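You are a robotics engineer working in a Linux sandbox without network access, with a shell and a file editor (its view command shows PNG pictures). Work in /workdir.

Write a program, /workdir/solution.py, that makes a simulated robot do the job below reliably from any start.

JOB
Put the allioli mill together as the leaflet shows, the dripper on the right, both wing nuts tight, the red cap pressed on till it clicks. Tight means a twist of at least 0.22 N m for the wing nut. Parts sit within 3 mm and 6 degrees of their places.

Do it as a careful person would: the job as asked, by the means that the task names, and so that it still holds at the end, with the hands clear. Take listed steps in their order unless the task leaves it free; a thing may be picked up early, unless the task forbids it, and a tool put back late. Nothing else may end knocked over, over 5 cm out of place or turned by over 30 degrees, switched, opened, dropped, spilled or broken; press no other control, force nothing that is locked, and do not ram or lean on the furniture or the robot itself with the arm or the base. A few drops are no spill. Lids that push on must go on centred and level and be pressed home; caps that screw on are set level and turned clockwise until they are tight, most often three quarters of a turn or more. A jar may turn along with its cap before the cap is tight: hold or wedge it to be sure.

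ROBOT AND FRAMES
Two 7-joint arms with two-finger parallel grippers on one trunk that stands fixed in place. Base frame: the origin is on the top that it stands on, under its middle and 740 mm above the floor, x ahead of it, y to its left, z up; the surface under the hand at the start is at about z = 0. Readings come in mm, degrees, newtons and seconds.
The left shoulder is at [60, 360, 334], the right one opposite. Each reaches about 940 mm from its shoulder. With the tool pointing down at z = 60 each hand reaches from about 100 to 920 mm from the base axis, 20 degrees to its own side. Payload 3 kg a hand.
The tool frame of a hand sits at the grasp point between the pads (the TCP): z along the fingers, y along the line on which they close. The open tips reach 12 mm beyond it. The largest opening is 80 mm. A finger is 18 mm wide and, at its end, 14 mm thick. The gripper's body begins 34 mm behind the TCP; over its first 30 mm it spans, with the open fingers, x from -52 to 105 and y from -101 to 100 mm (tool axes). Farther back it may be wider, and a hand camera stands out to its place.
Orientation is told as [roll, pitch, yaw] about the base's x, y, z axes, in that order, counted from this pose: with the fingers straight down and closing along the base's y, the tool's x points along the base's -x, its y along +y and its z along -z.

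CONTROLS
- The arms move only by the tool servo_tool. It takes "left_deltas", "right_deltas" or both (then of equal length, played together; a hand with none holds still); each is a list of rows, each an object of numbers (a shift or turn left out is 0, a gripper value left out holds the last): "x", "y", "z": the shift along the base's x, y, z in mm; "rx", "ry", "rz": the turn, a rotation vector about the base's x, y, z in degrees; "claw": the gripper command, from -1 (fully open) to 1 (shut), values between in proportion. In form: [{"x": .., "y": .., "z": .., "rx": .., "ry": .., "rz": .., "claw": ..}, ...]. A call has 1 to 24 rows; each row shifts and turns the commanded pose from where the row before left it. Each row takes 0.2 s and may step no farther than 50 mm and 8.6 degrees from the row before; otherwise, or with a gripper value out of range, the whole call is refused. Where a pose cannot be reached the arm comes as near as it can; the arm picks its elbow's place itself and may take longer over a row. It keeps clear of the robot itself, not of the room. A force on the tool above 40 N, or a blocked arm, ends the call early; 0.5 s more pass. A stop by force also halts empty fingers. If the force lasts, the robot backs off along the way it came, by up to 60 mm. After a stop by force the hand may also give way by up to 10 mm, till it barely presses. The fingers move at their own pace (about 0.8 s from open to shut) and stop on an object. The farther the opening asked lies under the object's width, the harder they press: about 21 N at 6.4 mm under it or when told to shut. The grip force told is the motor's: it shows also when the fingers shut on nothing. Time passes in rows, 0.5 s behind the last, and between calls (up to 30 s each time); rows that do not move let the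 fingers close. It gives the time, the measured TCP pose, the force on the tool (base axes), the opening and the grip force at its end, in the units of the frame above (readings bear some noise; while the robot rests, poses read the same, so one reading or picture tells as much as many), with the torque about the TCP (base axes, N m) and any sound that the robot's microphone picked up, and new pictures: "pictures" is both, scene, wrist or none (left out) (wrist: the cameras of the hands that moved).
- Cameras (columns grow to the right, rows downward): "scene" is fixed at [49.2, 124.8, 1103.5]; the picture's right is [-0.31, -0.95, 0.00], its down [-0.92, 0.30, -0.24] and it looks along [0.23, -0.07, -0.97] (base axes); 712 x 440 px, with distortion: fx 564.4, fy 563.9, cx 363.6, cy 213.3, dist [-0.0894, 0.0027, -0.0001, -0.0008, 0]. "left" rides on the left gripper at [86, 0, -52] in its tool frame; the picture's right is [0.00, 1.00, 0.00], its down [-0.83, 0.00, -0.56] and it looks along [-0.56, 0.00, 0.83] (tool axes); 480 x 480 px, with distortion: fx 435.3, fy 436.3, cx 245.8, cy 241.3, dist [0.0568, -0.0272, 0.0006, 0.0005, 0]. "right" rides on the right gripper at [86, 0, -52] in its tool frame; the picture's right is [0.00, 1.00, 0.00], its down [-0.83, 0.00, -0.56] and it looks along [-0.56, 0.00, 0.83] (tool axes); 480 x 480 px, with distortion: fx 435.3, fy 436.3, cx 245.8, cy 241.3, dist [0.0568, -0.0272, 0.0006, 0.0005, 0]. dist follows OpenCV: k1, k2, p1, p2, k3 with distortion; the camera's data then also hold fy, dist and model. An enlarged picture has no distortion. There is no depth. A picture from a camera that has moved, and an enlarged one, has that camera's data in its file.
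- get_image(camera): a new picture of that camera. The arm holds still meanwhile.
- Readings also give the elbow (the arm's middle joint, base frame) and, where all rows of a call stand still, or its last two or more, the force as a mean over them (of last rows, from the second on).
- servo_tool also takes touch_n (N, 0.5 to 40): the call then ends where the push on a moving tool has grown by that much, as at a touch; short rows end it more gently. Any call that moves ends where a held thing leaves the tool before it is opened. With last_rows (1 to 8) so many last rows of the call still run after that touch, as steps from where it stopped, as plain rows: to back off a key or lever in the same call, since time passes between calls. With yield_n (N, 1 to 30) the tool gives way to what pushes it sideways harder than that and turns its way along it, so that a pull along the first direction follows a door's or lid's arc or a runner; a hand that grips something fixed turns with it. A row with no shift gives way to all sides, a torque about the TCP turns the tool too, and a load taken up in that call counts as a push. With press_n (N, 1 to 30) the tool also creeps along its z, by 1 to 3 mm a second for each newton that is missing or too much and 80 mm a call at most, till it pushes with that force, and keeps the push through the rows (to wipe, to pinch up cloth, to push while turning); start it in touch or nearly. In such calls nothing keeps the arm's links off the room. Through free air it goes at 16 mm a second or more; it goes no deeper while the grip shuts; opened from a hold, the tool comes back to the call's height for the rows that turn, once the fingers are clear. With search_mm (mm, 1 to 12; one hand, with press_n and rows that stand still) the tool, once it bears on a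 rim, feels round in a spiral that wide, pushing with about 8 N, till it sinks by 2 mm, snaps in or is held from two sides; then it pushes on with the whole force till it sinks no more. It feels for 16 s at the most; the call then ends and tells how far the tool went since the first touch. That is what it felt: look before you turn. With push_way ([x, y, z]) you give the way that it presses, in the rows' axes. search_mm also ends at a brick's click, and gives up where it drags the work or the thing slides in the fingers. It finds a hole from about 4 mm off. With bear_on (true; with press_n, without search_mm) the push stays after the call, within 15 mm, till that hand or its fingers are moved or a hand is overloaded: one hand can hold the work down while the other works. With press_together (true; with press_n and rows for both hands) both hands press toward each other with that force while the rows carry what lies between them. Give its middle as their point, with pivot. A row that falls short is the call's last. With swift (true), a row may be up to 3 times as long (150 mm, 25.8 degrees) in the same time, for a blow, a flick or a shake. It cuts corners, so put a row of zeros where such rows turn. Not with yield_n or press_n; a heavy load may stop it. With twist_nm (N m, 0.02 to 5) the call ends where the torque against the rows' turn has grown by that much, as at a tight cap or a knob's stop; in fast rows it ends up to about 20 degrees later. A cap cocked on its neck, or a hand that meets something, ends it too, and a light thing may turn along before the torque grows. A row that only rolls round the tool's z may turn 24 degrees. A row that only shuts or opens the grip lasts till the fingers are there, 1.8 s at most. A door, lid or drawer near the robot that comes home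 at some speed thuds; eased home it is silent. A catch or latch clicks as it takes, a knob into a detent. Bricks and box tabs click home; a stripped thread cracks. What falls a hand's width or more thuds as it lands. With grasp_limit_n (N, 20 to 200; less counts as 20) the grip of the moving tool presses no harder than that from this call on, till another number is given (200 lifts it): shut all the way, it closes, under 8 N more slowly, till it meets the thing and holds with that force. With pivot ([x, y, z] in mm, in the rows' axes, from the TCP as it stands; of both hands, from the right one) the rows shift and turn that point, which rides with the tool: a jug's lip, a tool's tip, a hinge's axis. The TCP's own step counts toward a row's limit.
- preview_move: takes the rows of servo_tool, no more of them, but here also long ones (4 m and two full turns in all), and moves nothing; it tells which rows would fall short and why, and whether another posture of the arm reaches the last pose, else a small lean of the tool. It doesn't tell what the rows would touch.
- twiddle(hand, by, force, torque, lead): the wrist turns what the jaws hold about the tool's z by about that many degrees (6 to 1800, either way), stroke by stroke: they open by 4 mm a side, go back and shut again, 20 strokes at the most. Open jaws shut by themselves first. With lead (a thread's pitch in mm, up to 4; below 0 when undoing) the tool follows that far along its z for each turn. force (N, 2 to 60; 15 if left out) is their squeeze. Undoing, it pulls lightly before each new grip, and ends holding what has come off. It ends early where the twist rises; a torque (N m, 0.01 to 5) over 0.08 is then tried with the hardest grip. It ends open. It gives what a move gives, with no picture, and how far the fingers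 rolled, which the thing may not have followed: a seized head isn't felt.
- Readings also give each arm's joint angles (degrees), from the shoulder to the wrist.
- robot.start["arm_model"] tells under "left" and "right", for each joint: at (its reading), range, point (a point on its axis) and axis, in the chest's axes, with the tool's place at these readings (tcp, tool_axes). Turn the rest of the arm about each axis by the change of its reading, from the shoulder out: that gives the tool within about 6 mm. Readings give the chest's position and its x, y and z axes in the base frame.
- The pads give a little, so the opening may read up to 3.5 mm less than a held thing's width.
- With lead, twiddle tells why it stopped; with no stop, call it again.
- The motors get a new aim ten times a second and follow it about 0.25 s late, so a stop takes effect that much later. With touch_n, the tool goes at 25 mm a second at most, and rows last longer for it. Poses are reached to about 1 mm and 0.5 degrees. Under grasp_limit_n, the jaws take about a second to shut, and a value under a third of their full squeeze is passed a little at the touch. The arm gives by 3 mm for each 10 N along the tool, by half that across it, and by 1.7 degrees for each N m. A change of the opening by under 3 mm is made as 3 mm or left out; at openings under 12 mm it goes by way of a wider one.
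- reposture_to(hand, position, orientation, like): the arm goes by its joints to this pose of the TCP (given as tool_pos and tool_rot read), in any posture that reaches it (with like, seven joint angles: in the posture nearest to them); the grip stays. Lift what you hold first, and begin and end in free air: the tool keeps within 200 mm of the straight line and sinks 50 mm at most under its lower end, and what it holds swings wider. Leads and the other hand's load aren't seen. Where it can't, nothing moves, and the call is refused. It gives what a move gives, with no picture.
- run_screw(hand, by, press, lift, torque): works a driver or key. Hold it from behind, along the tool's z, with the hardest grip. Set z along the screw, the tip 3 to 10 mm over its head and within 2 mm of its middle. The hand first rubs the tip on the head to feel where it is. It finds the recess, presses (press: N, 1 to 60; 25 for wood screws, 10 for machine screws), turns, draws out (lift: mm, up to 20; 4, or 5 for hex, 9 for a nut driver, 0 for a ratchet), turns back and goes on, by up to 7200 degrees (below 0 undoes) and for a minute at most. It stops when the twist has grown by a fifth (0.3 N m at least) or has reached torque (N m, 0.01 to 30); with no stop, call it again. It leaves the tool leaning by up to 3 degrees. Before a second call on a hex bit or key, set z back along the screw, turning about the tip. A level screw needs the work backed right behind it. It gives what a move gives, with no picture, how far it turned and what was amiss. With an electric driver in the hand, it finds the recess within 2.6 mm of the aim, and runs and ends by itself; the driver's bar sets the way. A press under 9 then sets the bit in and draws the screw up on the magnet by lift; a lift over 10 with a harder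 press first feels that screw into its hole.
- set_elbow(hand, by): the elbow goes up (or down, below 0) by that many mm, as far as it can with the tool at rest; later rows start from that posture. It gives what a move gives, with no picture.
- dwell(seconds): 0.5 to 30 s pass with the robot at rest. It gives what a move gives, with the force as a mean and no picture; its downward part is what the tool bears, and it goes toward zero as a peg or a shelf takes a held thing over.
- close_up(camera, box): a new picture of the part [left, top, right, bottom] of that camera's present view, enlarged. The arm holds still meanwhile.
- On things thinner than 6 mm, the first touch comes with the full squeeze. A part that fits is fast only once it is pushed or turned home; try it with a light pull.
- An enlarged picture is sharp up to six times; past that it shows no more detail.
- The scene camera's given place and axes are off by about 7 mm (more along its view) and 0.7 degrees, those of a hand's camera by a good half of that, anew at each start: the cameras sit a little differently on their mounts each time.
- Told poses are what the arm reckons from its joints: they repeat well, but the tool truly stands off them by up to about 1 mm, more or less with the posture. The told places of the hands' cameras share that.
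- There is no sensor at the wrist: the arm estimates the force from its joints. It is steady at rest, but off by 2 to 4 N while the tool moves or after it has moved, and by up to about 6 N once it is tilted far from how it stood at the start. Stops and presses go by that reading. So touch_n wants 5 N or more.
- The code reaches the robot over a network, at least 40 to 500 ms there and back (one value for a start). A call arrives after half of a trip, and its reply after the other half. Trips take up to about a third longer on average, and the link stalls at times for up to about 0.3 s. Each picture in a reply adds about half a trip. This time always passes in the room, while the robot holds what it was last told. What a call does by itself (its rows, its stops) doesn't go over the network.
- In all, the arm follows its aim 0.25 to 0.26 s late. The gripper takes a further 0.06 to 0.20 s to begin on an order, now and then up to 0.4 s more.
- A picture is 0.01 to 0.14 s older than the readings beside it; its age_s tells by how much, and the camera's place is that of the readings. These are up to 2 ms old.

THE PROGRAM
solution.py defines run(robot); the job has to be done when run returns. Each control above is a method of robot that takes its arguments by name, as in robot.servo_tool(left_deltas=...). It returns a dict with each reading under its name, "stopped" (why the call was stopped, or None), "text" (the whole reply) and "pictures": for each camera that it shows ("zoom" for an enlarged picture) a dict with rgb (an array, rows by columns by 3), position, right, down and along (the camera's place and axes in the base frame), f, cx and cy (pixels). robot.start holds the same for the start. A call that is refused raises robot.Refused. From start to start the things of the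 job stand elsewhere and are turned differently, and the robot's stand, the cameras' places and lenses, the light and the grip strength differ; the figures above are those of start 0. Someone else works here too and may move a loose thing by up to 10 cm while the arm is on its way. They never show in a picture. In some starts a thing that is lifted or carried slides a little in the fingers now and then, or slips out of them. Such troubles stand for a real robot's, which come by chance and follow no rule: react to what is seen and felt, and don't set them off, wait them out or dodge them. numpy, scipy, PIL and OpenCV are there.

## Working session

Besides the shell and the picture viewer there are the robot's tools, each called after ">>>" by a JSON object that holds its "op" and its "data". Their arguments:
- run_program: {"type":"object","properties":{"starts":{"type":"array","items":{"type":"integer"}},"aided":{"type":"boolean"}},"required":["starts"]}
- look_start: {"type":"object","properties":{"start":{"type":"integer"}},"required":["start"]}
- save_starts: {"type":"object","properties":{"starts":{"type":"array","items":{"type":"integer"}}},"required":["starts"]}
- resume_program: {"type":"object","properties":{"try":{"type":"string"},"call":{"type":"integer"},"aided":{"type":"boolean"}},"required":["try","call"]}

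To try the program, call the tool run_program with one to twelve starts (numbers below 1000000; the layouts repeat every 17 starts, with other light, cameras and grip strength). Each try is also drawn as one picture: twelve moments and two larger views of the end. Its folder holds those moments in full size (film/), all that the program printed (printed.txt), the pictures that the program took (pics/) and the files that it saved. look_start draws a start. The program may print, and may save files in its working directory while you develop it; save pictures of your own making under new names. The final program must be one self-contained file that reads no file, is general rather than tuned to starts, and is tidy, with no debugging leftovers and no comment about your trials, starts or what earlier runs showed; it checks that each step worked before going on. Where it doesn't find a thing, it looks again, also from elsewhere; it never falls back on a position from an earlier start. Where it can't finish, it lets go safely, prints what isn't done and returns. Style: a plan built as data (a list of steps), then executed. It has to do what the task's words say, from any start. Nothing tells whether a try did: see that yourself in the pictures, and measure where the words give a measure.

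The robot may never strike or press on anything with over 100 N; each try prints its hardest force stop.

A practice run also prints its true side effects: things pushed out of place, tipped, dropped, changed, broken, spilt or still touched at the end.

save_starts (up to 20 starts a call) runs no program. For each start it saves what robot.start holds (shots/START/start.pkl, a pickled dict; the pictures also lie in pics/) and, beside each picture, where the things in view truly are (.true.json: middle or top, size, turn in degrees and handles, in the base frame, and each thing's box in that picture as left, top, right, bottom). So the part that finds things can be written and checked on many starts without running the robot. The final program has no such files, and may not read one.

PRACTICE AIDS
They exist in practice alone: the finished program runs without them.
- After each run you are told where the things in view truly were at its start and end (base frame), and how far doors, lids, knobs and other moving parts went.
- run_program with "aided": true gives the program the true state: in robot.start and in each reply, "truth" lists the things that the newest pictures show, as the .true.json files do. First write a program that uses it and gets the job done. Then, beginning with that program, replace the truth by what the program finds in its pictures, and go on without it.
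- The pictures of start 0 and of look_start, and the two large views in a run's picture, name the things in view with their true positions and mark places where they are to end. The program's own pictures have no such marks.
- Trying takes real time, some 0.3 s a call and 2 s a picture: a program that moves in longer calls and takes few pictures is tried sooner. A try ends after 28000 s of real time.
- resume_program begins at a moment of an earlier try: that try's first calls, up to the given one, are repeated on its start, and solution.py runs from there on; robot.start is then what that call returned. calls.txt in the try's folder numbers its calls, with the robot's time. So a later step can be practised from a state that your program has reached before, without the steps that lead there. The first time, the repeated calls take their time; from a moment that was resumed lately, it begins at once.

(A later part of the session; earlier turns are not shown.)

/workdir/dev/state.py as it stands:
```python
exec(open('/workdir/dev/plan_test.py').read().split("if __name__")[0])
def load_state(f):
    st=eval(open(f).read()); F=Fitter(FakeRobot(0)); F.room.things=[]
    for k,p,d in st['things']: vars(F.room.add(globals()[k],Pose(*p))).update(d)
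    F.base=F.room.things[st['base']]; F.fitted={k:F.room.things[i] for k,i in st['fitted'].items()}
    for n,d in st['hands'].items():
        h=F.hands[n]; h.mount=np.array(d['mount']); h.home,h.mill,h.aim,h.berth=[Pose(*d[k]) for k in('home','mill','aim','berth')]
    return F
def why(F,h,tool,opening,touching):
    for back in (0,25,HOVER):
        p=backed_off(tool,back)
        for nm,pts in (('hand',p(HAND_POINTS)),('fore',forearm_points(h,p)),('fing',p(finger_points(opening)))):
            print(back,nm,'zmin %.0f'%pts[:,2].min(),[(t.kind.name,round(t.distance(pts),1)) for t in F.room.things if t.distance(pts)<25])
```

```bash
cd /workdir; cat src/60_room.py src/80_plan.py
```

```text
# ------------------------------------------------------ room and clearance

SAFE_HEIGHT = 300.0
HOVER = 60.0
PASSING_ROOM, LEAST_ROOM = 20.0, 2.0


def face(xs, ys, z, pitch=8.0):
    return dots(*(np.linspace(*ends, int(np.ptp(ends) / pitch) + 2) for ends in (xs, ys)), z)


def shell(half_x, half_y, zs, x=0.0):
    """Points round the sides of a box."""
    xs = x - half_x, x + half_x
    return np.vstack([face(*sides, z) for z in zs for sides in (
        (xs, (-half_y, -half_y)), (xs, (half_y, half_y)), (xs[:1] * 2, (-half_y, half_y)),
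        (xs[1:] * 2, (-half_y, half_y)))])


# The gripper's body, its plug box, the camera on its bracket and the wrist, in the tool's axes.
HAND_POINTS = np.unique(np.vstack([
    face((-21, 21), (-100, 100), -34), shell(25, 102, [-46]), shell(29, 102, [-60]),
    shell(33, 103, range(-76, -150, -18)),
    face((-52, -28), (-20, 20), -51), shell(12, 20, (-70, -96), -40),
    face((72, 116), (-22, 22), -60), face((32, 116), (-22, 22), -86),
    *[hoop([47], z) for z in range(-100, -300, -32)]]), axis=0)
BALL_POINTS = np.vstack([hoop([66 * np.cos(angle)], 66 * np.sin(angle))[::3] for angle in (-1.3, -0.9, -0.45, 0)])
# The forearm as a row of balls: how far back from the wrist, and how far towards the robot's middle.
FOREARM = np.array([(0, 0), (0, 38), (0, 76), (60, 72), (120, 60), (180, 30), (240, 5)])
UPPER_ARM_LENGTH, FOREARM_LENGTH = 327.0, 393.0


def finger_points(opening):
    finger = np.vstack([face((-9, 9), (0, 14), 12, 5), face((-9, 9), (14, 14), -8, 5),
                        face((-10, 10), (27, 27), -26, 5)]) + (0, opening / 2, 0)
    return np.vstack([finger, finger * (1, -1, 1)])


def wrist_centre(hand, tool):
    """Where the forearm ends."""
    on_axis, axis = tool([0, 0, -207]), tool.R[:, 2]
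    return on_axis - 88 * unit(np.cross(axis, np.cross((on_axis - hand.shoulder) * (1, 1, 0), axis)))


def forearm_points(hand, tool):
    """Points under the forearm, the elbow being up."""
    reach = wrist_centre(hand, tool) - hand.shoulder
    span, along, axis = np.linalg.norm(reach), unit(reach), tool.R[:, 2]
    cosine = (FOREARM_LENGTH ** 2 + span ** 2 - UPPER_ARM_LENGTH ** 2) / (2 * FOREARM_LENGTH * span)
    bend = np.arccos(np.clip(cosine, -1, 1)) + np.radians(12)
    ahead = np.cos(bend) * along - np.sin(bend) * unit(UP - along[2] * along)
    left = unit(np.cross(ahead + 0.3 * unit(reach * (1, 1, 0)), axis))
    left = left if left @ np.cross(UP, along) > 0 else -left
    wrist = tool([0, 0, -207]) - 88 * np.cross(axis, left)
    return np.vstack([centre + BALL_POINTS for centre in wrist - FOREARM @ np.array([ahead, hand.side * left])])


def body_points(hand, tool):
    return np.vstack([tool(HAND_POINTS), forearm_points(hand, tool)])


def bulk_points(kind):
    """Points on the undersides of a thing's bulk."""
    return np.vstack([hoop([solid.radius, solid.radius / 2], solid.bottom, solid[:2]) if isinstance(solid, Drum)
                      else face((-solid.half[0], solid.half[0]), (-solid.half[1], solid.half[1]), -solid.half[2])
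                      + solid.middle for solid in kind.bulk])


class Thing:
    """A thing in the room, where it was last seen or put; seat: where it was last meant to go."""

    def __init__(self, kind, pose, loose=False):
        self.loose, self.lost, self.seat, self.failed_tools = loose, False, None, []
        self.become(kind, pose)

    def become(self, kind, pose):
        self.kind, self.pose = kind, pose
        extents = np.array([(np.hypot(solid.x, solid.y) + solid.radius, solid.top) if isinstance(solid, Drum) else
                            (np.hypot(*np.add(np.abs(solid.middle), solid.half)[:2]),
                             solid.middle[2] + (solid.half[1] if solid.slope else solid.half[2]))
                            for solid in kind.bulk])
        self.radius, self.height = extents.max(0)

    def near(self, points, reach):
        """Those of the points that may lie within reach of this thing."""
        points = points[points[:, 2] < self.pose.p[2] + self.height + reach]
        return points[((points[:, :2] - self.pose.p[:2]) ** 2).sum(1) < (self.radius + reach) ** 2]

    def distance(self, points):
        """From the nearest of the points to this thing's bulk, which counts as reaching down to the table."""
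        local = self.pose.local(points)
        nearest = np.inf
        for solid in self.kind.bulk:
            if isinstance(solid, Drum):
                beyond = np.stack([np.hypot(local[:, 0] - solid.x, local[:, 1] - solid.y) - solid.radius,
                                   local[:, 2] - solid.top])
            else:
                x, y, z = ((local - solid.middle) @ turn([solid.slope, 0, 0])).T
                beyond = np.stack([abs(x), abs(y), z]) - np.array(solid.half)[:, None]
            gaps = np.sqrt((np.maximum(beyond, 0) ** 2).sum(0)) + np.minimum(beyond.max(0), 0)
            nearest = gaps.min(initial=nearest)
        return nearest


class Grasp(namedtuple('Grasp', 'thing hand pinch yaw lean side offset', defaults=(0, 0, 1, 0.0))):
    """A way for a hand to take a thing. offset: of the hand's middle, along the line on which it closes."""

    def tool_at(self, pose):
        """The tool's pose, for the thing at that pose."""
        pinch, yaw = self.pinch, self.yaw + (pose.yaw if self.pinch.yaws else 0)
        tips = 12 * np.cos(np.radians(self.lean)) + 11 * abs(np.sin(np.radians(self.lean)))
        point = pose([pinch.at, 0, pinch.height]) + max(0.0, pinch.floor + tips - pinch.height) * UP
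        return Pose(point + (self.side * pinch.rim + self.offset) * direction(yaw + 90),
                    turn(-self.side * pinch.slant * direction(yaw)) @ tool_axes(yaw, self.lean))

    @property
    def tool(self):
        return self.tool_at(self.thing.pose)

    @property
    def opening(self):
        return min(80.0, self.pinch.width + 2 * (self.pinch.margin + abs(self.offset)))


class Room:
    """The things on the table and the room that they leave to the hands."""

    def __init__(self, hands):
        self.things = [Thing(ARM_FOOT, Pose(hand.shoulder * (1, 1, 0))) for hand in hands] + [Thing(MAST, Pose())]

    def add(self, kind, pose, loose=False):
        self.things.append(Thing(kind, pose, loose))
        return self.things[-1]

    def all(self, kind):
        return [thing for thing in self.things if thing.kind.name == kind.name]

    def clearance(self, points, skip=(), enough=25.0):
        for thing in self.things:
            near = () if thing in skip else thing.near(points, max(enough, 0.0))
            if len(near):
                enough = min(enough, thing.distance(near))
        return enough

    def blockers(self, around, skip=()):
        """Shapes near a point that may hide something there."""
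        return [(thing.kind.shape, thing.pose) for thing in self.things
                if thing.kind.shape and thing not in skip and thing.distance(around[None]) < 130]

    def hand_room(self, hand, tool, opening, touching):
        """How much room a hand has at a pose and on its way there; the fingers may come close to some things."""
        room = 25.0
        for pose in (backed_off(tool, back) for back in (0, 25, HOVER)):
            body = body_points(hand, pose)
            room = self.clearance(body, [hand.load], min(room, body[:, 2].min()))
            room = self.clearance(pose(finger_points(opening)), touching, room - 3) + 3
            if room < LEAST_ROOM:
                break
        return room

    def is_open(self, hand, start, goal, room=PASSING_ROOM):
        """Whether the hand and its load keep that much room to everything between two poses, and clear the table."""
        carried = finger_points(hand.opening)
        if hand.load:
            carried = np.vstack([carried, hand.grip(bulk_points(hand.load.kind))])
        sweep = (np.vstack([body_points(hand, pose), pose(carried)])
                 for pose in [start] + hand.glide(start, goal, 10 + room, 15.0))
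        return all(points[:, 2].min() > room / 3 and self.clearance(points, [hand.load]) > room for points in sweep)

    def arches(self, hand, start, goal):
        """Yields waypoints that lead up, over whatever is in between and down to the goal, the lowest first."""
        heights = np.arange(min(start.p[2], goal.p[2]), SAFE_HEIGHT + 100, 20.0)
        for height, room in [(height, PASSING_ROOM) for height in heights] + [(SAFE_HEIGHT + 40, LEAST_ROOM)]:
            tops = [pose.raised(max(0.0, height - pose.p[2])) for pose in (start, goal)]
            if self.is_open(hand, *tops, room):
                yield [start, *tops, goal]

    def route(self, hand, goal, then=()):
        """Waypoints to the goal that the arm can follow, or None. A leaning hand may have to back out first."""
        starts, back = [hand.aim], backed_off(hand.aim, HOVER)
        if hand.load and hand.grasp.lean and self.is_open(hand, hand.aim, back, 0.5):
            starts.append(back)
        for start in starts:
            for waypoints in islice(self.arches(hand, start, goal), 2):
                if hand.can_reach(*waypoints, *then):
                    return waypoints
        return None


def backed_off(tool, distance):
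    return tool.nudged([0, 0, -distance, 0, 0, 0])


def strain(hand, tool):
    """How awkward it is for an arm to go up and down at a pose: 0 when easy, above 1 when hardly possible."""
    span = np.hypot(*(wrist_centre(hand, tool) - hand.shoulder)[:2])
    across = -hand.side * (tool.p[1] - hand.shoulder[1])
    return (max(0.0, 245 - span) / 17 + max(0.0, span - 620) / 60 + max(0.0, across - 450) / 250
            + max(0.0, abs(hand.wrist_turn(tool)) - 120) / 30)


def crowding(room):
    return np.inf if room < LEAST_ROOM else max(0.0, 20 - room) / 12 + max(0.0, 7 - room) / 2


def cheapest(offers, surcharge):
    """Yields (cost, option), the cheapest first; an offer's surcharge is worked out only once it matters."""
    priced = []
    for index, (cost, option) in enumerate(sorted(offers, key=lambda offer: offer[0]) + [(np.inf, None)]):
        while priced and priced[0][0] < cost:
            yield heapq.heappop(priced)[::2]
        if option is not None:
            heapq.heappush(priced, (cost + surcharge(option), index, option))


# -------------------------------------------------------------------- plan

Mount = namedtuple('Mount', 'name kind hand onto at depth facing twirl slack tilt finish',
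                   defaults=(0.0, 2.5, 5.0, None))
Mount.__doc__ = """Fit a part. onto, at: the part that takes it (None: the base) and the place on that;
depth: how far it goes on; facing: the hand's best yaw against the base; twirl: the cost of any other turn
than the leaflet's; slack: how far it may stand proud before the finish; tilt: how far it may lean afterwards."""
Tighten = namedtuple('Tighten', 'name nut hand')
LineUp = namedtuple('LineUp', 'name crank hand')
ACTIONS = {Mount: Fitter.mount, Tighten: Fitter.tighten, LineUp: Fitter.line_up}

PLAN = [
    Mount('mortar', MORTAR, 'left', None, (0, 0, 18), depth=7, facing=0),
    Mount('splash ring', RING, 'left', 'mortar', (0, 0, 55), depth=7, facing=0),
    Mount('bridge', BRIDGE, 'left', None, (0, 0, POST_TOP), depth=26, facing=0, twirl=np.inf),
    Mount('left wing nut', NUT, 'right', None, (-POST_X, 0, STUD_TOP - 6), depth=6, facing=90, slack=2, tilt=8),
    Tighten('left nut tight', 'left wing nut', 'right'),
    Mount('right wing nut', NUT, 'right', None, (POST_X, 0, STUD_TOP - 6), depth=6, facing=90, slack=2, tilt=8),
    Tighten('right nut tight', 'right wing nut', 'right'),
    Mount('beater', BEATER, 'right', 'bridge', (0, 0, -69), depth=83, facing=135, twirl=6),
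    Mount('dripper', DRIPPER, 'right', 'bridge', (DRIPPER_X, 0, -8), depth=22, facing=180, slack=3),
    Mount('dripper lid', LID, 'right', 'dripper', (0, 0, 55), depth=7, facing=180, slack=4, finish=Fitter.press_home),
    # The crank sags towards its knob until the cap holds it down.
    Mount('crank', CRANK, 'right', 'beater', (0, 0, 143), depth=21, facing=180, twirl=np.inf, tilt=10),
    Mount('red cap', CAP, 'right', 'beater', (0, 0, 154), depth=10, facing=180, slack=5, finish=Fitter.click_on),
    LineUp('crank to the left', 'crank', 'right'),
]


def run(robot):
    fitter, left_to_do = Fitter(robot), list(PLAN)
    try:
        fitter.survey()
        for step in PLAN:
            fitter.perform(ACTIONS[type(step)], step)
            left_to_do.pop(0)
    except fitter.mishaps as mishap:
        print(mishap)
    fitter.stand_down()
    print('Not done: ' + ', '.join(step.name for step in left_to_do) if left_to_do else 'The mill is put together.')
```

```bash
cd /workdir; sed -n 1,300p src/70_skills.py
```

```text
# ------------------------------------------------------------------ skills

CAMERA_AT, CAMERA_ALONG = np.array([86.0, 0.0, -52.0]), np.array([-0.56, 0.0, 0.83])
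DOWNWARD_LEAN = 34.0
OVERVIEW_HEIGHT = 410.0
LIFT, LOOK_GAP = 12.0, 14.0
ATTEMPTS = 10
NUT_FREE, NUT_DRIVE = 52.0, 21.0  # openings: clear of the wings, and just clear of the boss
WING_LAG = 40.0                   # how far the wings trail the fingers that drive them
NUT_STOP, NUT_TIGHT = 0.45, 0.55  # N m as read; the arm's reading may be 0.2 N m too high
CRANK_PLAY = 5.0


def looking_at(point, yaw, lean, distance):
    """The tool's pose that has the hand camera look at the point."""
    axes = tool_axes(yaw, lean)
    return Pose(point - axes @ (CAMERA_AT + distance * CAMERA_ALONG), axes)


def serves(grasp, fitting_hand):
    """Whether the thing can be fitted or turned up in that grasp, without being put down first."""
    kind = grasp.thing.kind
    return grasp.lean in grasp.pinch.leans and bool(grasp.hand is fitting_hand or kind.lying or kind.sunk > 0)


class Fitter:
    """Finds the parts, fetches them and fits them, keeping track of where everything is."""

    def __init__(self, robot):
        self.mishaps = Trouble, robot.Refused
        self.hands = {name: Hand(robot, name) for name in ('left', 'right')}
        self.room = Room(self.hands.values())
        self.base = None
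        self.fitted = {}

    # ---- finding things

    def survey(self):
        """Finds the mill's base, calibrates both hand cameras on it and maps the table."""
        for hand in self.hands.values():
            hand.home = Pose([380, 320 * hand.side, OVERVIEW_HEIGHT], tool_axes(0, DOWNWARD_LEAN))
            hand.berth = hand.home.shifted((-40, 190 * hand.side, 40))
            hand.move(hand.pose.raised(max(0.0, OVERVIEW_HEIGHT - hand.pose.p[2])), hand.home)
        self.find_base()
        views = []
        for hand in self.hands.values():
            self.calibrate(hand)
            hand.move(Pose(self.base.pose.p + (40, 0, OVERVIEW_HEIGHT), tool_axes(0, 20)))
            views.append(hand.look())
            hand.home = Pose(self.base.pose.p + (80, 300 * hand.side, OVERVIEW_HEIGHT), hand.home.R)
            self.retire(hand, hand.home)
            views.append(hand.look())
        for match in seek(views, LEAFLET, self.base.pose.p + (300, 0, 0), 260):
            self.room.add(LEAFLET, match.pose)
        for kind in (HOLDER, MORTAR, RING, BRIDGE, BEATER, DRIPPER, LID, CRANK, NUT, CAP):
            self.discover(kind, views[1::2])
            self.discover(kind, views[::2])

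    def find_base(self):
        hand = self.hands['left']
        for x, y in ((360, 30), (360, 200), (360, -120), (480, 30)):
            hand.move(Pose([x, y, OVERVIEW_HEIGHT], hand.home.R))
            for match in seek([hand.look()], BASE, (x - 60, y), 240):
                self.base = self.room.add(BASE, Pose.upright(*match.pose.p, wrap(match.pose.yaw + 90, 180) - 90))
                return
        raise Trouble("the mill's base was not found")

    def calibrate(self, hand):
        """Finds how the camera sits on the hand, and where the base stands as this arm reckons."""
        base = self.base.pose
        views = []
        for yaw, lean, distance in ((20, 15, 290), (-45, 30, 260), (-90, 0, 280), (-135, -10, 320), (-180, 10, 280)):
            hand.move(looking_at(base([0, 0, 60]), yaw * hand.side, lean, distance))
            views.append(hand.look())

        def standing(change):
            return base.nudged([*change[6:9], 0, 0, change[9]])

        sights = [Sight(view, BASE.shape, lambda change, told=view.told:
                        told.nudged(change[:6]).inverse() @ standing(change), sunk=BASE.sunk) for view in views]
        change = align(sights, (4, 4, 5, 0.5, 0.5, 0.5, 6, 6, 0.5, 1))
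        if np.median([sight.support(change)[0] for sight in sights]) < FOUND:
            raise Trouble('the %s camera does not show the base clearly' % hand.name)
        hand.mount = change[:6]
        hand.mill = self.base.pose = standing(change)

    def vacancy(self, kind):
        """A test for poses at which a thing of that kind would rest on something and not inside anything."""
        others = [thing for thing in self.room.things
                  if not thing.lost and not (kind.rest and thing.kind in (HOLDER, BRIDGE_REST))]

        def is_free(pose):
            foot = pose(kind.tints[0][1].mean(0) * (1, 1, 0))[None]
            borne = any(thing.distance(foot) < 1.5 for thing in others if not thing.loose)
            return (borne or pose.p[2] in (0, kind.rest)) and all(thing.distance(foot + 5 * UP) > 3 for thing in others)

        return is_free

    def discover(self, kind, views):
        """Looks for things of that kind that are not on the map yet."""
        missing = kind.count - len(self.room.all(kind))
        if not missing:
            return
        for match in seek(views, kind, self.base.pose.p, 560, kind.rest, missing, self.vacancy(kind)):
            thing = self.room.add(kind, match.pose, loose=bool(kind.pinches))
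            if kind is BEATER:
                # Its turn hardly shows from afar; the paddle hangs in line with the holder.
                thing.pose = Pose.upright(*match.pose.p, (self.room.all(HOLDER) or [self.base])[0].pose.yaw)
            if kind is BRIDGE:
                self.room.add(BRIDGE_REST, match.pose.raised(-BRIDGE.rest))

    def relocate(self, thing, view, spread, close_by=False):
        """Updates a resting thing's place from the view; tells whether it is there."""
        kind = thing.kind if close_by else thing.kind._replace(guesses=())
        match = fit_turned([view], kind, thing.pose, resting_spread(kind, spread),
                           self.room.blockers(thing.pose.p, [thing]), kind.sunk)
        if match.support > FOUND:
            thing.pose = match.pose
        return match.support > FOUND

    def identify(self, thing, view):
        """The (kind, match) that may show a lost thing, however it lies and whatever it lies on, the best first."""
        part = part_of(thing.kind)
        kinds = [lying(part, *attitude) for attitude in part.falls.attitudes] if part.falls else []
        cases = list(product(kinds + [part] * (part.sunk < 0), (0, BASE_TOP, BRIDGE_TOP)))
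        if part.rest or not cases:
            cases.append((part, part.rest))
        found = [(kind, match) for kind, height in cases
                 for match in seek([view], kind, view.camera.p, 330, height, is_free=self.vacancy(kind))]
        if thing.seat:
            match = fit_turned([view], part, thing.seat, (6, 6, 4, 6, 6, 8 if part.period else 0),
                               self.room.blockers(thing.seat.p, [thing]), part.sunk)
            found.append((part, with_colours(match, [view], part._replace(tints=part.tints[:1]))))
        return sorted((case for case in found if case[1].support > FOUND), key=lambda case: -case[1].support)

    def search(self, thing, hand, view):
        """Looks for a lost thing in the view, and makes sure of it in an enlarged picture."""
        thing.lost, tried = True, []
        for kind, match in self.identify(thing, view):
            points = match.pose(kind.shape.points)
            middle = view.project(points.mean(0))
            if len(tried) < 3 and all(np.linalg.norm(middle - other) > 30 for other in tried):
                tried.append(middle)
                for kind, match in self.identify(thing, hand.look_closely(view, points))[:1]:
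                    if match.support > SURE:
                        thing.become(kind, match.pose)
                        thing.lost = False
                        return

    def refresh(self, hand, view):
        """Follows the things in view that have moved."""
        for thing in [thing for thing in self.room.things if thing.loose or thing.kind is HOLDER]:
            spots, blockers = thing.pose(thing.kind.tints[0][1]), self.room.blockers(thing.pose.p, [thing])
            if not thing.lost and view.covered(spots, blockers).mean() < 0.3:
                thing.lost = not self.relocate(thing, view, 3)
        for thing in [thing for thing in self.room.things if thing.lost]:
            self.search(thing, hand, view)

    def lookouts(self, near):
        """Hands and their poses that overlook the whole table between them, those near a point first."""
        return sorted(((hand, hand.home.shifted((x, y * hand.side, 0)))
                       for hand, x, y in product(self.hands.values(), (-60, 80), (120, -80, -260))),
                      key=lambda lookout: np.linalg.norm(lookout[1](CAMERA_AT) - near))

    def locate(self, kind, fitting_hand):
        """The loose things of that kind. Looks from home and, while any is missing, from other places."""
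        near = next((thing.pose.p for thing in self.room.all(kind) if thing.lost), fitting_hand.home.p)
        for hand, lookout in [(fitting_hand, fitting_hand.home)] + self.lookouts(near):
            self.work_with(hand)
            self.retire(hand, lookout)
            view = hand.look()
            self.refresh(hand, view)
            self.discover(kind, [view])
            things = [thing for thing in self.room.all(kind) if thing.loose and not thing.lost]
            if things and not any(thing.lost for thing in self.room.all(kind)):
                break
        if not things:
            raise Trouble('the %s was not found' % kind.name)
        return things

    # ---- keeping the arms out of each other's way

    def retire(self, hand, goal):
        """Sends the empty hand to a pose high above the table."""
        if hand.aim.gap(goal)[0] > 5:
            rise = hand.aim.raised(max(0.0, SAFE_HEIGHT - hand.aim.p[2]))
            hand.move(*(self.room.route(hand, goal) or (rise, goal)))
            hand.straighten()

    def park(self, hand):
        self.retire(hand, hand.berth)

    def work_with(self, hand):
        """Has the other hand wait aside, and takes the base's place as this one reckons it."""
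        for other in self.hands.values():
            if other is not hand:
                self.park(other)
        self.base.pose = hand.mill

    def unfold(self, hand):
        """Where the arm has had to swing its elbow aside: moves away from the shoulder and raises it again."""
        if hand.elbow_swing() > 100:
            out = hand.shoulder + 380 * unit((hand.aim.p - hand.shoulder) * (1, 1, 0))
            route = self.room.route(hand, Pose([out[0], out[1], SAFE_HEIGHT], hand.aim.R))
            if route:
                hand.move(*route, step=30.0)
                hand.raise_elbow()

    # ---- fetching

    def grasps(self, thing, fitting_hand):
        """Yields (cost, way to take the thing), the best first.
        A light thing may be taken off the hand's middle: the closing finger rakes it in."""
        offers, touching = [], [thing] + self.room.all(BRIDGE_REST) * (thing.kind is BRIDGE)
        detour = 3 if thing.kind.lying else 2
        for hand, (rank, pinch) in product(self.hands.values(), enumerate(thing.kind.pinches)):
            for yaw, lean, side in product(pinch.yaws or range(0, 360, 15), LEANS, (1, -1) if pinch.rim else (1,)):
                grasp = Grasp(thing, hand, pinch, yaw, lean, side)
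                tool = grasp.tool
                cost = (2 * strain(hand, tool) + abs(lean) / 40 + abs(hand.wrist_turn(tool)) / 900 + 0.15 * rank
                        + 0.8 * (hand is not fitting_hand) + detour * (not serves(grasp, fitting_hand))
                        + sum(np.less(tool.gap(failed), (30, 20)).all() for failed in thing.failed_tools))
                for offset in np.array([0, -1, 1, -0.5, 0.5]) * pinch.rake if pinch.rake else (0,):
                    offers.append((cost + (1.5 + abs(offset) / 30) * bool(offset), grasp._replace(offset=offset)))
        return cheapest([offer for offer in offers if offer[0] < 10],
                        lambda grasp: crowding(self.room.hand_room(grasp.hand, grasp.tool, grasp.opening, touching)))

    def approach(self, things, fitting_hand):
        """Brings the best suited hand above the handiest of the things; returns its grasp."""
        offers = heapq.merge(*(self.grasps(thing, fitting_hand) for thing in things), key=lambda offer: offer[0])
        for _, grasp in islice(offers, 80):
            hand, tool = grasp.hand, grasp.tool
            self.work_with(hand)
            inward = 3 * unit((hand.shoulder - tool.p) * (1, 1, 0))
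            route = self.room.route(hand, backed_off(tool, HOVER), then=[tool.shifted(inward), tool.raised(LIFT)])
            if route:
                hand.grasp = grasp
                hand.open_to(grasp.opening)
                hand.move(*route)
                return grasp
        raise Trouble('the %s is out of reach' % things[0].kind.name)

    def hover(self, things, fitting_hand):
        """Approaches one of the things until a look from close by bears the grasp out; returns that grasp."""
        for _ in range(4):
            grasp = self.approach(things, fitting_hand)
            thing, planned, view = grasp.thing, grasp.tool, grasp.hand.look()
            if not self.relocate(thing, view, 3, close_by=True):
                thing.failed_tools.append(planned)
                self.search(thing, grasp.hand, view)
            elif np.less(planned.gap(grasp.tool), (3.5, 5)).all():
                return grasp
            if thing.lost:
                break
        raise Trouble('the %s is not where it was' % thing.kind.name)

    def pick(self, grasp):
        """Takes the thing under the hand and lifts it a little."""
        thing, hand, pinch = grasp[:3]
        thing.failed_tools.append(grasp.tool)
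        hand.feel(backed_off(grasp.tool, 40), 5.0)
        if hand.feel(grasp.tool, 5.0) and hand.pose.gap(grasp.tool)[0] > 2.5:
            raise Trouble('the fingers met something beside the %s' % thing.kind.name)
        self.relocate(thing, hand.look(), 1)
        hand.settle(grasp.tool)
        hand.open_to(0)
        if not hand.has_grip():
            raise Trouble('the %s is not between the fingers' % thing.kind.name)
        thing.failed_tools.pop()
        hand.load, hand.grasp, hand.grip = thing, grasp._replace(offset=0.0), hand.pose.inverse() @ thing.pose
        if not pinch.rim:
            hand.grip.p[1] -= hand.grip([pinch.at, 0, pinch.height])[1]
        hand.move(hand.aim.raised(LIFT), step=6.0)

    def turn_up(self, hand):
        """Reckons the fallen part in the hand as turned up, as far as the hand can lean the other way.
        One that cannot stand on the table is turned right up and fitted in the same grasp."""
        thing, grasp = hand.load, hand.grasp
        part, attitude, tilt, spin = thing.kind.lying
        direct = part.sunk > 0 and tilt < 120
        swing = tilt if direct else min(tilt, max(abs(grasp.lean - lean) for lean in LOW_LEANS))
        lean = grasp.lean - np.sign(grasp.lean) * swing
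        thing.become(part if swing == tilt else lying(part, tilt - swing, spin), thing.pose)
        hand.grip = hand.grip @ attitude @ (thing.kind.lying.pose.inverse() if thing.kind.lying else Pose())
        hand.grasp = grasp._replace(lean=lean, pinch=grasp.pinch._replace(leans=(lean,) * direct))

    def study_load(self, hand):
        """Measures how the held thing sits in the fingers, where it may have slid; returns the views used."""
        kind, pose, view = hand.load.kind, hand.pose @ hand.grip, hand.look()
        points = pose(kind.shape.points)
        views = [view, hand.look_closely(view, np.vstack([points, points - (LOOK_GAP + 8) * UP]))]
        about = Pose.upright(*hand.pose.p, hand_yaw(hand.pose))
        spread = (1, 1, 1, 2, 2, 3) if hand.grasp.pinch.rim else (2, 0.5, 1, 0.7, 2, 8 if kind is NUT else 1.5)
        match = fit_turned(views, kind, pose, spread, about=about)
        slid = fit(views[:1], kind.shape, pose, np.maximum(spread, (4, 0, 4, 0, 8, 0)), about=about)
        slid = fit(views, kind.shape, slid.pose, spread, about=about)
        match = slid if slid.support > match.support + 0.04 else match
        if match.support < FOUND - 0.1:
```

```bash
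cd /workdir; sed -n 300,600p src/70_skills.py
```

```text
        if match.support < FOUND - 0.1:
            raise Trouble('the %s is not seen in the hand' % kind.name)
        hand.grip = hand.pose.inverse() @ match.pose
        return views

    def carry(self, hand, pose, above):
        """Brings the held thing to that height above a pose; tells whether the arm could do it."""
        tool = pose @ hand.grip.inverse()
        route = self.room.route(hand, tool.raised(above), then=[tool])
        if route:
            hand.move(*route, step=30.0)
        return bool(route)

    def put_down(self, hand, pose):
        """Stands the held thing at that pose; tells whether the arm could get there."""
        thing = hand.load
        if not self.carry(hand, pose, max(0.0, thing.kind.sunk) + LOOK_GAP):
            return False
        hand.feel(pose.raised(-0.5) @ hand.grip.inverse(), 2.0, force=6.0)
        self.let_go(hand, pose)
        thing.lost = bool(thing.kind.lying)
        return True

    def let_go(self, hand, pose):
        """Opens the fingers on a thing that rests at that pose and draws back."""
        hand.load.pose, hand.load = pose, None
        hand.open_to(hand.grasp.opening)
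        hand.move(backed_off(hand.aim, 15), step=7.5)
        hand.move(backed_off(hand.aim, HOVER - 15), step=25.0)

    def free_spots(self, hand, fitting_hand):
        """Yields (cost, pose on the table from which the held thing can be taken properly), the best first."""
        thing, offers = hand.load, []
        next_grasps = [Grasp(thing, fitting_hand, pinch, yaw, lean) for pinch in thing.kind.pinches[:2]
                       for yaw in pinch.yaws or range(0, 360, 45) for lean in pinch.leans[:1]]
        for x, y in product(range(-160, 181, 20), range(-400, 401, 25)):
            place = self.base.pose.p * (1, 1, 0) + (x, y, 0)
            cost = (3 * strain(fitting_hand, Pose(place + 15 * UP, tool_axes(0)))
                    + thing.pose.gap(Pose(place))[0] / 250)
            if cost < 3.5 and self.room.clearance(place[None], [thing], 50) >= 50:
                for swing in range(0, 360, 30):
                    pose = Pose.upright(*place, thing.pose.yaw + swing)
                    tool = pose @ hand.grip.inverse()
                    offers.append((cost + 2 * strain(hand, tool) + hand.aim.gap(tool)[1] / 400, pose))

        def surcharge(pose):
            room = self.room.hand_room(hand, pose @ hand.grip.inverse(), hand.grasp.opening, [thing])
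            cost = crowding(min(room, self.room.clearance(pose(bulk_points(thing.kind)), [thing], 40) / 2))
            return cost if cost == np.inf else cost + min(
                2 * strain(fitting_hand, grasp.tool_at(pose))
                + crowding(self.room.hand_room(fitting_hand, grasp.tool_at(pose), grasp.opening, [thing]))
                for grasp in next_grasps)

        return cheapest(offers, surcharge)

    def set_aside(self, hand, fitting_hand):
        """Puts the held thing down where it is easy to take."""
        if not any(self.put_down(hand, pose) for _, pose in islice(self.free_spots(hand, fitting_hand), 20)):
            raise Trouble('there is no free spot for the %s' % hand.load.kind.name)

    def fetch(self, kind, fitting_hand):
        """Returns the hand that now holds a loose thing of that kind the way that it is fitted."""
        for _ in range(ATTEMPTS):
            for hand in self.hands.values():
                if hand.load and hand.load.kind.lying and serves(hand.grasp, fitting_hand):
                    self.turn_up(hand)
                if hand.load and serves(hand.grasp, fitting_hand):
                    return hand
                if hand.load:
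                    self.set_aside(hand, fitting_hand)
            self.pick(self.hover(self.locate(kind, fitting_hand), fitting_hand))
        raise Trouble('the %s cannot be taken upright' % kind.name)

    # ---- fitting

    def under(self, step):
        return self.fitted[step.onto] if step.onto else self.base

    def seat_of(self, step):
        """Where the step's part belongs, given where the part under it is."""
        return self.under(step).pose @ Pose(step.at)

    def bring(self, step, hand):
        """Carries the part to just above its seat; returns the part's turn against the seat."""
        seat, offers = self.seat_of(step), []
        for swing in range(0, 360, 15 if step.twirl < np.inf else step.kind.period):
            tool = seat.spun(swing) @ hand.grip.inverse()
            askew = abs(wrap(hand_yaw(tool) - self.base.pose.yaw - step.facing))
            twirl = step.twirl if swing % (step.kind.period or 360) else 0
            offers.append((2 * strain(hand, tool) + askew / 30 + twirl, (swing, tool)))
        touching, opening = [hand.load, self.fitted.get(step.onto)], hand.grasp.opening
        offers = cheapest(offers, lambda option: crowding(self.room.hand_room(hand, option[1], opening, touching)))
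        for _, (swing, _) in islice(offers, 8):
            if self.carry(hand, seat.spun(swing), step.depth + LOOK_GAP):
                return swing
        raise Trouble('the seat of the %s is out of reach' % step.kind.name)

    def aim(self, step, hand, swing):
        """Measures part and seat in one picture; returns the tool's pose that seats the part."""
        views, under = self.study_load(hand), self.under(step)
        blockers = self.room.blockers(under.pose.p, [under, hand.load])
        match = fit_turned(views, under.kind, under.pose, (1, 1, 0, 0, 0, 3 if under.kind is BEATER else 0),
                           blockers + [(hand.load.kind.shape, hand.pose @ hand.grip)])
        if match.support > FOUND:
            under.pose = match.pose
        return self.seat_of(step).spun(swing) @ hand.grip.inverse()

    def insert(self, step, hand):
        """Lowers the held part onto its seat, feeling round for the way in where it bears on a rim."""
        self.unfold(hand)
        swing = self.bring(step, hand)
        for _ in range(3):
            goal = self.aim(step, hand, swing)
            hand.clicked = False
            hand.move(goal.raised(step.depth + 3), step=6.0)
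            hand.settle(goal.raised(step.depth + 3))
            if step.depth < 30 or not hand.feel(goal.raised(15), 4.0, force=6.0):
                hand.feel(goal.raised(-2.5), 2.0, force=6.0)
            print('   short %.1f' % (hand.pose.p[2] - goal.p[2]))
            for seconds, search in ((1.0, {}), (0.4, {'search_mm': 3})):
                if hand.pose.p[2] > goal.p[2] + step.slack and hand.has_grip():
                    hand.press(10, seconds, **search)
            if not hand.has_grip():
                raise Trouble('the %s has slipped out' % step.kind.name)
            if hand.pose.p[2] < goal.p[2] + step.slack:
                if hand.pose.gap(goal)[1] > 1.5:
                    hand.move(Pose(hand.aim.p, goal.R))
                return
            hand.move(hand.aim.raised(goal.p[2] + step.depth + LOOK_GAP - hand.aim.p[2]), step=6.0)
        raise Trouble('the %s does not go into its place' % step.kind.name)

    def measure(self, hand, thing):
        """The pose of a thing on the mill, seen by the hand above it."""
        views, blockers = [hand.look()], self.room.blockers(thing.pose.p, [thing])
        spread = np.array([1.5, 1.5, 2, 2, 3, 6 if thing.kind.period else 0])
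        match = fit_turned(views, thing.kind, thing.pose, spread, blockers)
        if match.support < FOUND + 0.2:
            match = best_of([match, fit_turned(views, thing.kind, thing.pose, 3 * spread, blockers)])
        if match.support < FOUND:
            raise Trouble('the %s is not seen in its place' % thing.kind.name)
        return match.pose

    def mount(self, step):
        """Fetches a part, fits it and checks how it sits."""
        hand = self.fetch(step.kind, self.hands[step.hand])
        thing = hand.load
        thing.seat = self.seat_of(step)
        self.insert(step, hand)
        if step.finish:
            step.finish(self, step, hand)
        seat = self.seat_of(step)
        self.let_go(hand, seat.spun((hand.pose @ hand.grip).yaw - seat.yaw) if thing.kind is NUT else seat)
        pose = self.measure(hand, thing)
        print('   CHECK', np.round(pose.p - seat.p, 1), round(pose.tilt, 1), round(wrap(pose.yaw - self.base.pose.yaw), 1))
        if pose.gap(seat)[0] > 3 or pose.tilt > step.tilt:
            thing.pose = pose
            raise Trouble('the %s does not sit properly' % step.name)
        thing.loose, self.fitted[step.name] = False, thing

    def press_home(self, step, hand):
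        hand.press(15, 2)

    def click_on(self, step, hand):
        """Presses, ever harder, until the click is heard."""
        for force in (15, 22, 30):
            hand.press(force, 2)
            if hand.clicked:
                return
        raise Trouble('the %s does not click' % step.name)

    def line_up(self, step):
        """Turns the crank, and the beater with it, until it lies along the bridge."""
        hand, crank = self.hands[step.hand], self.fitted[step.crank]
        grasp = hand.grasp = Grasp(crank, hand, CRANK.pinches[0], 180)
        for _ in range(3):
            hand.open_to(grasp.opening)
            hand.move(backed_off(grasp.tool, HOVER), step=20.0)
            crank.pose = self.measure(hand, crank)
            error = wrap(self.base.pose.yaw - crank.pose.yaw)
            print('   CHECK crank', round(error, 1), round(crank.pose.tilt, 1))
            if abs(error) < 2.5:
                return
            hand.move(backed_off(grasp.tool, HOVER))
            if hand.feel(grasp.tool, 5.0):
                raise Trouble('the fingers met something beside the crank')
            hand.open_to(0)
            for angle in (error + np.sign(error) * CRANK_PLAY, error):
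                hand.move(grasp.tool_at(crank.pose.spun(angle)))
            crank.pose = crank.pose.spun(error)
        raise Trouble('the crank does not line up')

    def tighten(self, step):
        """Runs a wing nut down in half turns, the fingers standing round its boss and driving the wings."""
        hand, nut = self.hands[step.hand], self.fitted[step.nut]
        centre = nut.pose.p * (1, 1, 0) + (BRIDGE_TOP + 17) * UP
        middle = -hand.wrist_turn(Pose(centre, tool_axes(0)))

        def at(yaw):
            return Pose(centre, tool_axes(middle + yaw))

        first = wrap(self.measure(hand, nut).yaw - middle - 50, 180) + 50
        hand.roll(NUT_FREE, at(first).raised(30), 8.0)
        if hand.feel(at(first), 5.0):
            raise Trouble('the fingers met something beside the wing nut')
        for start in [first] + [90 + WING_LAG / 2] * 19:
            hand.roll(NUT_FREE, at(start), 23.0)
            if self.drive_wings(hand, at(-90 - WING_LAG / 2)):
                break
        else:
            raise Trouble('the wing nut does not get tight')
        nut.pose = Pose.upright(*centre[:2], BRIDGE_TOP, hand_yaw(hand.pose) + WING_LAG)
        hand.roll(NUT_FREE, hand.aim.spun(-10), 10.0)
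        hand.move(hand.aim.raised(HOVER), step=15.0)
        pose = self.measure(hand, nut)
        print('   CHECK', np.round(pose.p - nut.pose.p, 1), round(pose.tilt, 1))
        if pose.p[2] > nut.pose.p[2] + 2:
            raise Trouble('the wing nut is not down on the bridge')
        nut.pose = nut.pose.spun(pose.yaw - nut.pose.yaw)

    def drive_wings(self, hand, end):
        """One stroke. Where it meets resistance it goes on in small steps; tells whether the nut is tight."""
        if hand.roll(NUT_DRIVE, end, 12.0, twist_nm=NUT_STOP):
            for pose in hand.glide(hand.aim, end, 5.0, 4.0):
                hand.play(rows_through([hand.aim, pose]), pose)
                if hand.twist() > NUT_TIGHT:
                    return True
        return False

    # ---- mishaps

    def perform(self, action, step):
        """Carries a step out, starting it over where something goes wrong."""
        for attempt in range(ATTEMPTS):
            try:
                if attempt:
                    self.recover()
                return action(self, step)
            except self.mishaps as mishap:
                print('%s: %s' % (step.name, mishap))
        raise Trouble('gave up at the step "%s"' % step.name)

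    def recover(self):
        for hand in self.hands.values():
            self.draw_back(hand)

    def draw_back(self, hand):
        """Notes a part that has slipped out, and takes the hand back from what it may touch."""
        if hand.load:
            hand.open_to(0)
            if hand.has_grip():
                hand.feel(hand.aim.raised(LIFT), 4.0, force=15.0)
                return
            hand.load.pose = Pose(hand.pose.p * (1, 1, 0))
            hand.load.lost, hand.load = True, None
        if hand.grasp and hand.pose.p[2] < SAFE_HEIGHT and not self.room.is_open(hand, hand.aim, hand.aim):
            hand.open_to(max(hand.opening, hand.grasp.opening))
            hand.move(backed_off(hand.aim, HOVER), step=15.0)

    def stand_down(self):
        """Puts back whatever is still held and takes both hands away from the mill."""
        for hand in self.hands.values():
            for move in (self.draw_back, self.put_back, self.lay_down, self.park):
                try:
                    move(hand)
                except self.mishaps as mishap:
                    print(mishap)

    def put_back(self, hand):
        if hand.load:
            self.put_down(hand, hand.load.pose)

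    def lay_down(self, hand):
        """Lowers what is still held until it bears on something, and lets go."""
        if hand.load:
            hand.feel(hand.aim.raised(-hand.aim.p[2]), 4.0, force=6.0)
            self.let_go(hand, hand.pose @ hand.grip)
```

```bash
cd /workdir; cat dev/suffix.py dev/build.sh dev/surv.py dev/ed.py dev/drops.py
```

```text
# ======== dev only
import pickle as _pk, time as _tm, os as _os, traceback as _tb
_LOG=open('log.txt','w'); _N=[0]; _ST={'t':0,'truth':None,'call':0,'pic':0}
def _log(*a):
    _LOG.write('[%3d %5.0f] '%(_ST['call'],_ST['t'])+' '.join(str(x) for x in a)+'\n'); _LOG.flush()
_print=print
def print(*a):
    _log('>>',*a)
    if not str(a[0]).startswith(' '): _print(str(a[0])[:130])
def _r(v,n=1): return np.round(np.asarray(v,float),n).tolist()
_fit=fit; _QUIET=[0]
def _overlay(view,shape,pose,blockers,sunk,name):
    im=cv2.resize(view.rgb.astype(np.uint8),None,fx=1.5,fy=1.5,interpolation=cv2.INTER_CUBIC)
    s=Sight(view,shape,lambda c:view.camera.inverse()@pose,blockers,sunk); _,px,_=s.trace(None)
    for u in px: cv2.circle(im,tuple(np.round(((u+0.5)*1.5-0.5)*4).astype(int)),3,(255,0,255),-1,cv2.LINE_AA,2)
    cv2.imwrite(name,im[::-1,::-1,::-1],[1,88])
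def _name(shape):
    return next((k for k,v in globals().items() if (isinstance(v,Kind) and v.shape is shape) or v is shape),'x')
def fit(views, shape, pose, spread, blockers=(), sunk=-1.0, about=None):
    m=_fit(views,shape,pose,spread,blockers,sunk,about)
    if not _QUIET[0]:
        _N[0]+=1; nm=_name(shape); ab=about or pose
        _overlay(views[-1],shape,m.pose,blockers,sunk,'f%03d_%s.jpg'%(_N[0],nm))
        _pk.dump(dict(views=[v.raw for v in views],shape=nm,pose=(pose.p,pose.R),spread=spread,blockers=[(_name(s),p.p,p.R) for s,p in blockers],sunk=sunk,about=about and (about.p,about.R),truth=_ST['truth']),open('f%03d.pkl'%_N[0],'wb'))
        _log('  fit f%03d'%_N[0],nm,'p',_r(m.pose.p),'yaw %.1f tilt %.1f'%(m.pose.yaw,m.pose.tilt),'d',_r(ab.R.T@(m.pose.p-pose.p)),_r(ab.R.T@turn_vector(m.pose.R@pose.R.T)),'sup %.2f n %d'%(m.support,m.seen))
    return m
_align=align
def align(sights,spread):
    c=_align(sights,spread)
    if len(spread)>6:
        _N[0]+=1; _pk.dump(dict(views=[s.view.raw for s in sights],base=[(p.p,p.R) for p in [sights[0].view.told@sights[0].placing(np.zeros(len(spread)))]][0],change=c),open('c%03d.pkl'%_N[0],'wb'))
        _log('  calib support',_r([s.support(c)[0] for s in sights],2))
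    return c
_seek=seek
def seek(views,kind,*a,**k):
    _QUIET[0]+=1; t=_tm.time(); ms=_seek(views,kind,*a,**k); _QUIET[0]-=1
    if not _QUIET[0]: _log('  seek',kind.name,[(_r(m.pose.p),round(m.pose.yaw),round(m.support,2)) for m in ms],'%.1fs'%(_tm.time()-t))
    return ms
_view=Hand.view
def _v(self,picture,table=None):
    v=_view(self,picture,table); v.raw=(_ST['picfile'],{k:x for k,x in picture.items() if k!='rgb'},self.mount.copy(),self.pose.p,self.pose.R,self.opening); return v
Hand.view=_v
class _Spy:
    def __init__(s,r): s.r=r; s.start=r.start; s.Refused=r.Refused
    def __getattr__(s,n):
        def f(**k):
            rep=getattr(s.r,n)(**k); _ST['call']+=1
            if rep.get('truth'): _ST['truth']=rep['truth']
            if 't' in rep: _ST['t']=rep['t']
            for c,p in (rep.get('pictures') or {}).items():
                _ST['pic']+=1; _ST['picfile']='p%03d.png'%_ST['pic']; cv2.imwrite(_ST['picfile'],np.asarray(p['rgb'])[...,::-1])
            h=k.get('hand') or ('left' if 'left_deltas' in k else 'right')
            extra=[l for l in rep['text'].split('\n') if not re.match(r'(t:|head pan|left_|right_|chest|left joints|right joints|taken)',l)]
            opts={a:b for a,b in k.items() if 'deltas' not in a and a not in('position','orientation','like','push_way')}
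            if n=='preview_move':
                if 'fall short' in rep['text']: _log('   preview',h,rep['text'][:170].replace('\n',' '))
            elif h+'_tool_pos' in rep and 'camera' not in k:
                _log('   ',n[:5],h[0],len(k.get(h+'_deltas',[])),opts or '',rep[h+'_tool_pos'],rep[h+'_tool_rot'],'F',rep[h+'_ft_force'],'Mz',rep[h+'_moment'][2],'op',rep[h+'_opening'],[round(x) for x in rep[h+'_joint angles']] if len(k.get(h+'_deltas',[0]*9))>8 else '','STOP' if rep['stopped'] else '',' | '.join(extra)[:400].replace('stopped: stopped in','').replace('the force on the tool changed by as much as was asked; the commanded pose now lies on the row\'s line, as far along as the tool got','touch'))
            return rep
        return f
def _wrap(cls,name,show):
    g=getattr(cls,name)
    def f(self,*a,**k):
        t=_tm.time(); r=g(self,*a,**k); _log(' '+name,show(self,r,*a),'%.1fs'%(_tm.time()-t)); return r
    setattr(cls,name,f)
_wrap(Fitter,'calibrate',lambda s,r,h:(h.name,_r(h.mount,2),_r(h.mill.p,2),round(h.mill.yaw,2)))
_wrap(Fitter,'approach',lambda s,g,*a:(g.thing.kind.name,g.hand.name,g.thing.kind.lying and g.thing.kind.lying[2:],'pinch',g.thing.kind.pinches.index(g.pinch),'yaw',round(hand_yaw(g.tool)),'lean',g.lean,'open',g.opening,'room %.1f strain %.2f'%(s.room.hand_room(g.hand,g.tool,g.opening,[g.thing]+s.room.all(BRIDGE_REST)),strain(g.hand,g.tool))))
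def _P(p): return p and (p.p.tolist(),p.R.tolist())
_KN={id(v):k for k,v in list(globals().items()) if isinstance(v,Kind)}
def _dump(F,name):
    st=dict(call=_ST['call'],things=[(_KN[id(part_of(t.kind))],_P(t.pose),{k:v for k,v in vars(t).items() if k not in('kind','pose') and isinstance(v,(bool,int,float))}) for t in F.room.things],fitted={k:F.room.things.index(t) for k,t in F.fitted.items()},base=F.room.things.index(F.base),
        hands={n:dict(mount=h.mount.tolist(),home=_P(h.home),berth=_P(h.berth),mill=_P(h.mill),aim=_P(h.aim)) for n,h in F.hands.items()})
    open('state_%s.txt'%name.replace(' ','_'),'w').write(repr(st))
def _restore(F,st):
    F.room.things=[]
    for k,p,d in st['things']: vars(F.room.add(globals()[k],Pose(*p))).update(d)
    F.room.all(MAST) or F.room.add(MAST,Pose())
    F.base=F.room.things[st['base']]; F.fitted={k:F.room.things[i] for k,i in st['fitted'].items()}
    for n,d in st['hands'].items():
        h=F.hands[n]; h.mount=np.array(d['mount']); h.home,h.mill,h.aim,h.berth=[Pose(*d[k]) for k in('home','mill','aim','berth')]; h.grasp=Grasp(None,h,NUT.pinches[0])
    _ST['call']=st['call']
_perform=Fitter.perform
def _pf(self,action,step):
    _log('>>',step.name); _dump(self,step.name); r=_perform(self,action,step)
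    w={'splash ring':'ring','left wing nut':'nut','right wing nut':'nut','left nut tight':'nut','right nut tight':'nut','red cap':'cap','dripper':'oil dripper'}.get(step.name,step.name)
    if _ST['truth']: _log('  TRUE',[(t['centre'][:2],t['foot_top_z'][0],t['yaw'],t['tilt']) for t in _ST['truth'] if t['name'].endswith(w)])
    return r
Fitter.perform=_pf
_run=run
def run(robot):
    try: _run(_Spy(robot))
    except Exception: _log(_tb.format_exc()); _print(_tb.format_exc()[-400:])
_recover=Fitter.recover
def _rc(self):
    _log('  RECOVER; last text:',[h.reply['stopped'] for h in self.hands.values() if h.reply['stopped']]); _recover(self)
    if _ST['truth']: _log('  TRUTH',[(t['name'][-6:],t['centre'],t['yaw'],t['tilt']) for t in _ST['truth'] if t['tilt']>3])
Fitter.recover=_rc
_identify=Fitter.identify
def _idf(self,thing,view):
    t=_tm.time(); _QUIET[0]+=1; rr=_identify(self,thing,view); r=rr and rr[0]; _QUIET[0]-=1; _N[0]+=1; k=part_of(thing.kind)
    w={'splash ring':'ring','dripper':'oil dripper'}.get(k.name,k.name.split()[-1])
    tr=[(x['centre'],x['foot_top_z'][0],x['yaw'],x['tilt']) for x in _ST['truth'] or [] if x['name'].endswith(w)]
    _pk.dump(dict(view=view.raw,table=view.table,part=_KN[id(k)],seat=_P(thing.seat),truth=tr,things=[(_KN[id(part_of(x.kind))],_P(x.pose)) for x in self.room.things if x is not thing and not x.lost]),open('i%03d.pkl'%_N[0],'wb'))
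    if r: _overlay(view,r[0].shape,r[1].pose,(),-1,'i%03d.jpg'%_N[0])
    _log('  identify i%03d'%_N[0],k.name,r and (r[0].lying and r[0].lying[2:],_r(r[1].pose.p),round(r[1].pose.yaw),round(r[1].pose.tilt),round(float(r[1].support),2)),'%.0fs'%(_tm.time()-t),'true',[x for x in tr if x[3]>20 or x[0][2]<100]); return rr
Fitter.identify=_idf
#!/bin/bash
# build.sh [final | extra.py]
cd /workdir
if [ "$1" = final ]; then cat src/*.py > solution.py; else cat src/*.py dev/suffix.py $1 > solution.py; fi
python -c "import ast;ast.parse(open('solution.py').read());exec(open('solution.py').read().replace(\"open('log.txt','w')\",\"open('/tmp/log.txt','w')\"))"
exec(open('/workdir/dev/state.py').read())
import ast
CAM=Pose(CAMERA_AT,Rotation.from_matrix(np.array([[0,1,0],[-0.83,0,-0.56],[-0.56,0,0.83]]).T).as_matrix())
def survey_views(run):
    log=open(run+'/log.txt').read(); cal={m[0]:m for m in (ast.literal_eval(x) for x in re.findall(r"calibrate (\(.*\)) ",log))}
    fs=sorted(glob.glob(run+'/pics/*.json'))[3:]; fs=[f for f in fs if 'true' not in f]; k=next(i for i,f in enumerate(fs) if f.endswith('right.json')); out=[]
    for f in fs[k-2:k]+fs[k+5:k+7]:
        pic=json.load(open(f)); pic['rgb']=cv2.imread(f[:-4]+'png')[...,::-1]
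        v=View(pic,np.array(cal[f.split('_')[-1][:-5]][1]),[]); v.fingers=finger_places(v.told@CAM.inverse(),80); out.append(v)
    return out,Pose.upright(*cal['right'][2],cal['right'][3])
def truth_at(run): return layout(int(run.split('start')[1])%17)
def shares(views,kind,pose): return [round(float(tint_share(views,c,w,pose(p)[None],np.mean)),2) for c,p,w in kind.tints]
RUNS=[r for r in sorted(glob.glob('/workdir/runs/0[2-9]*_start*')) if r>'/workdir/runs/026' and 'seek leaflet' in open(r+'/log.txt').read()]
def sub(p,a,b):
    p='/workdir/'+p; s=open(p).read(); assert s.count(a)==1,(p,a,s.count(a)); open(p,'w').write(s.replace(a,b))
def between(p,a,b,new):
    p='/workdir/'+p; s=open(p).read(); i=s.index(a); j=s.index(b,i) if b else len(s); open(p,'w').write(s[:i]+new+s[j:])
G,S,P,V,A,R,K,L='src/10_geometry.py src/20_solids.py src/30_parts.py src/40_vision.py src/50_arm.py src/60_room.py src/70_skills.py src/80_plan.py'.split()
# drop test: leans the hand and opens the fingers soon after the lift
_DROP=dict(_DROPS) if '_DROPS' in globals() else {'wing nut':1,'dripper lid':1,'crank':1,'red cap':1}
_RNG=np.random.default_rng()
_carry=Fitter.carry
def _dc(self,hand,pose,above):
    nm=hand.load.kind.name
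    if _DROP.get(nm,0)>0 and not hand.load.kind.lying and hand.pose.p[2]<180:
        for lean in (_RNG.uniform(25,60),40,20,0):
            top=Pose(hand.aim.p+(_RNG.uniform(60,110)+max(0,hand.load.kind.sunk))*UP,hand.aim.R); goal=Pose(top.p,tool_axes(hand_yaw(top),lean))
            if self.room.is_open(hand,top,goal,5) and hand.can_reach(top,goal):
                _DROP[nm]-=1; hand.move(top,goal,step=30.0)
                hand.open_to(min(80,hand.opening+25)); hand.play([{'z':0.0}]*5,hand.aim)
                _log('  DROPPED',nm,'at',_r(hand.pose.p),round(lean)); raise Trouble('test drop')
    return _carry(self,hand,pose,above)
Fitter.carry=_dc
PLAN=[s for s in PLAN if type(s) is not Tighten]
```

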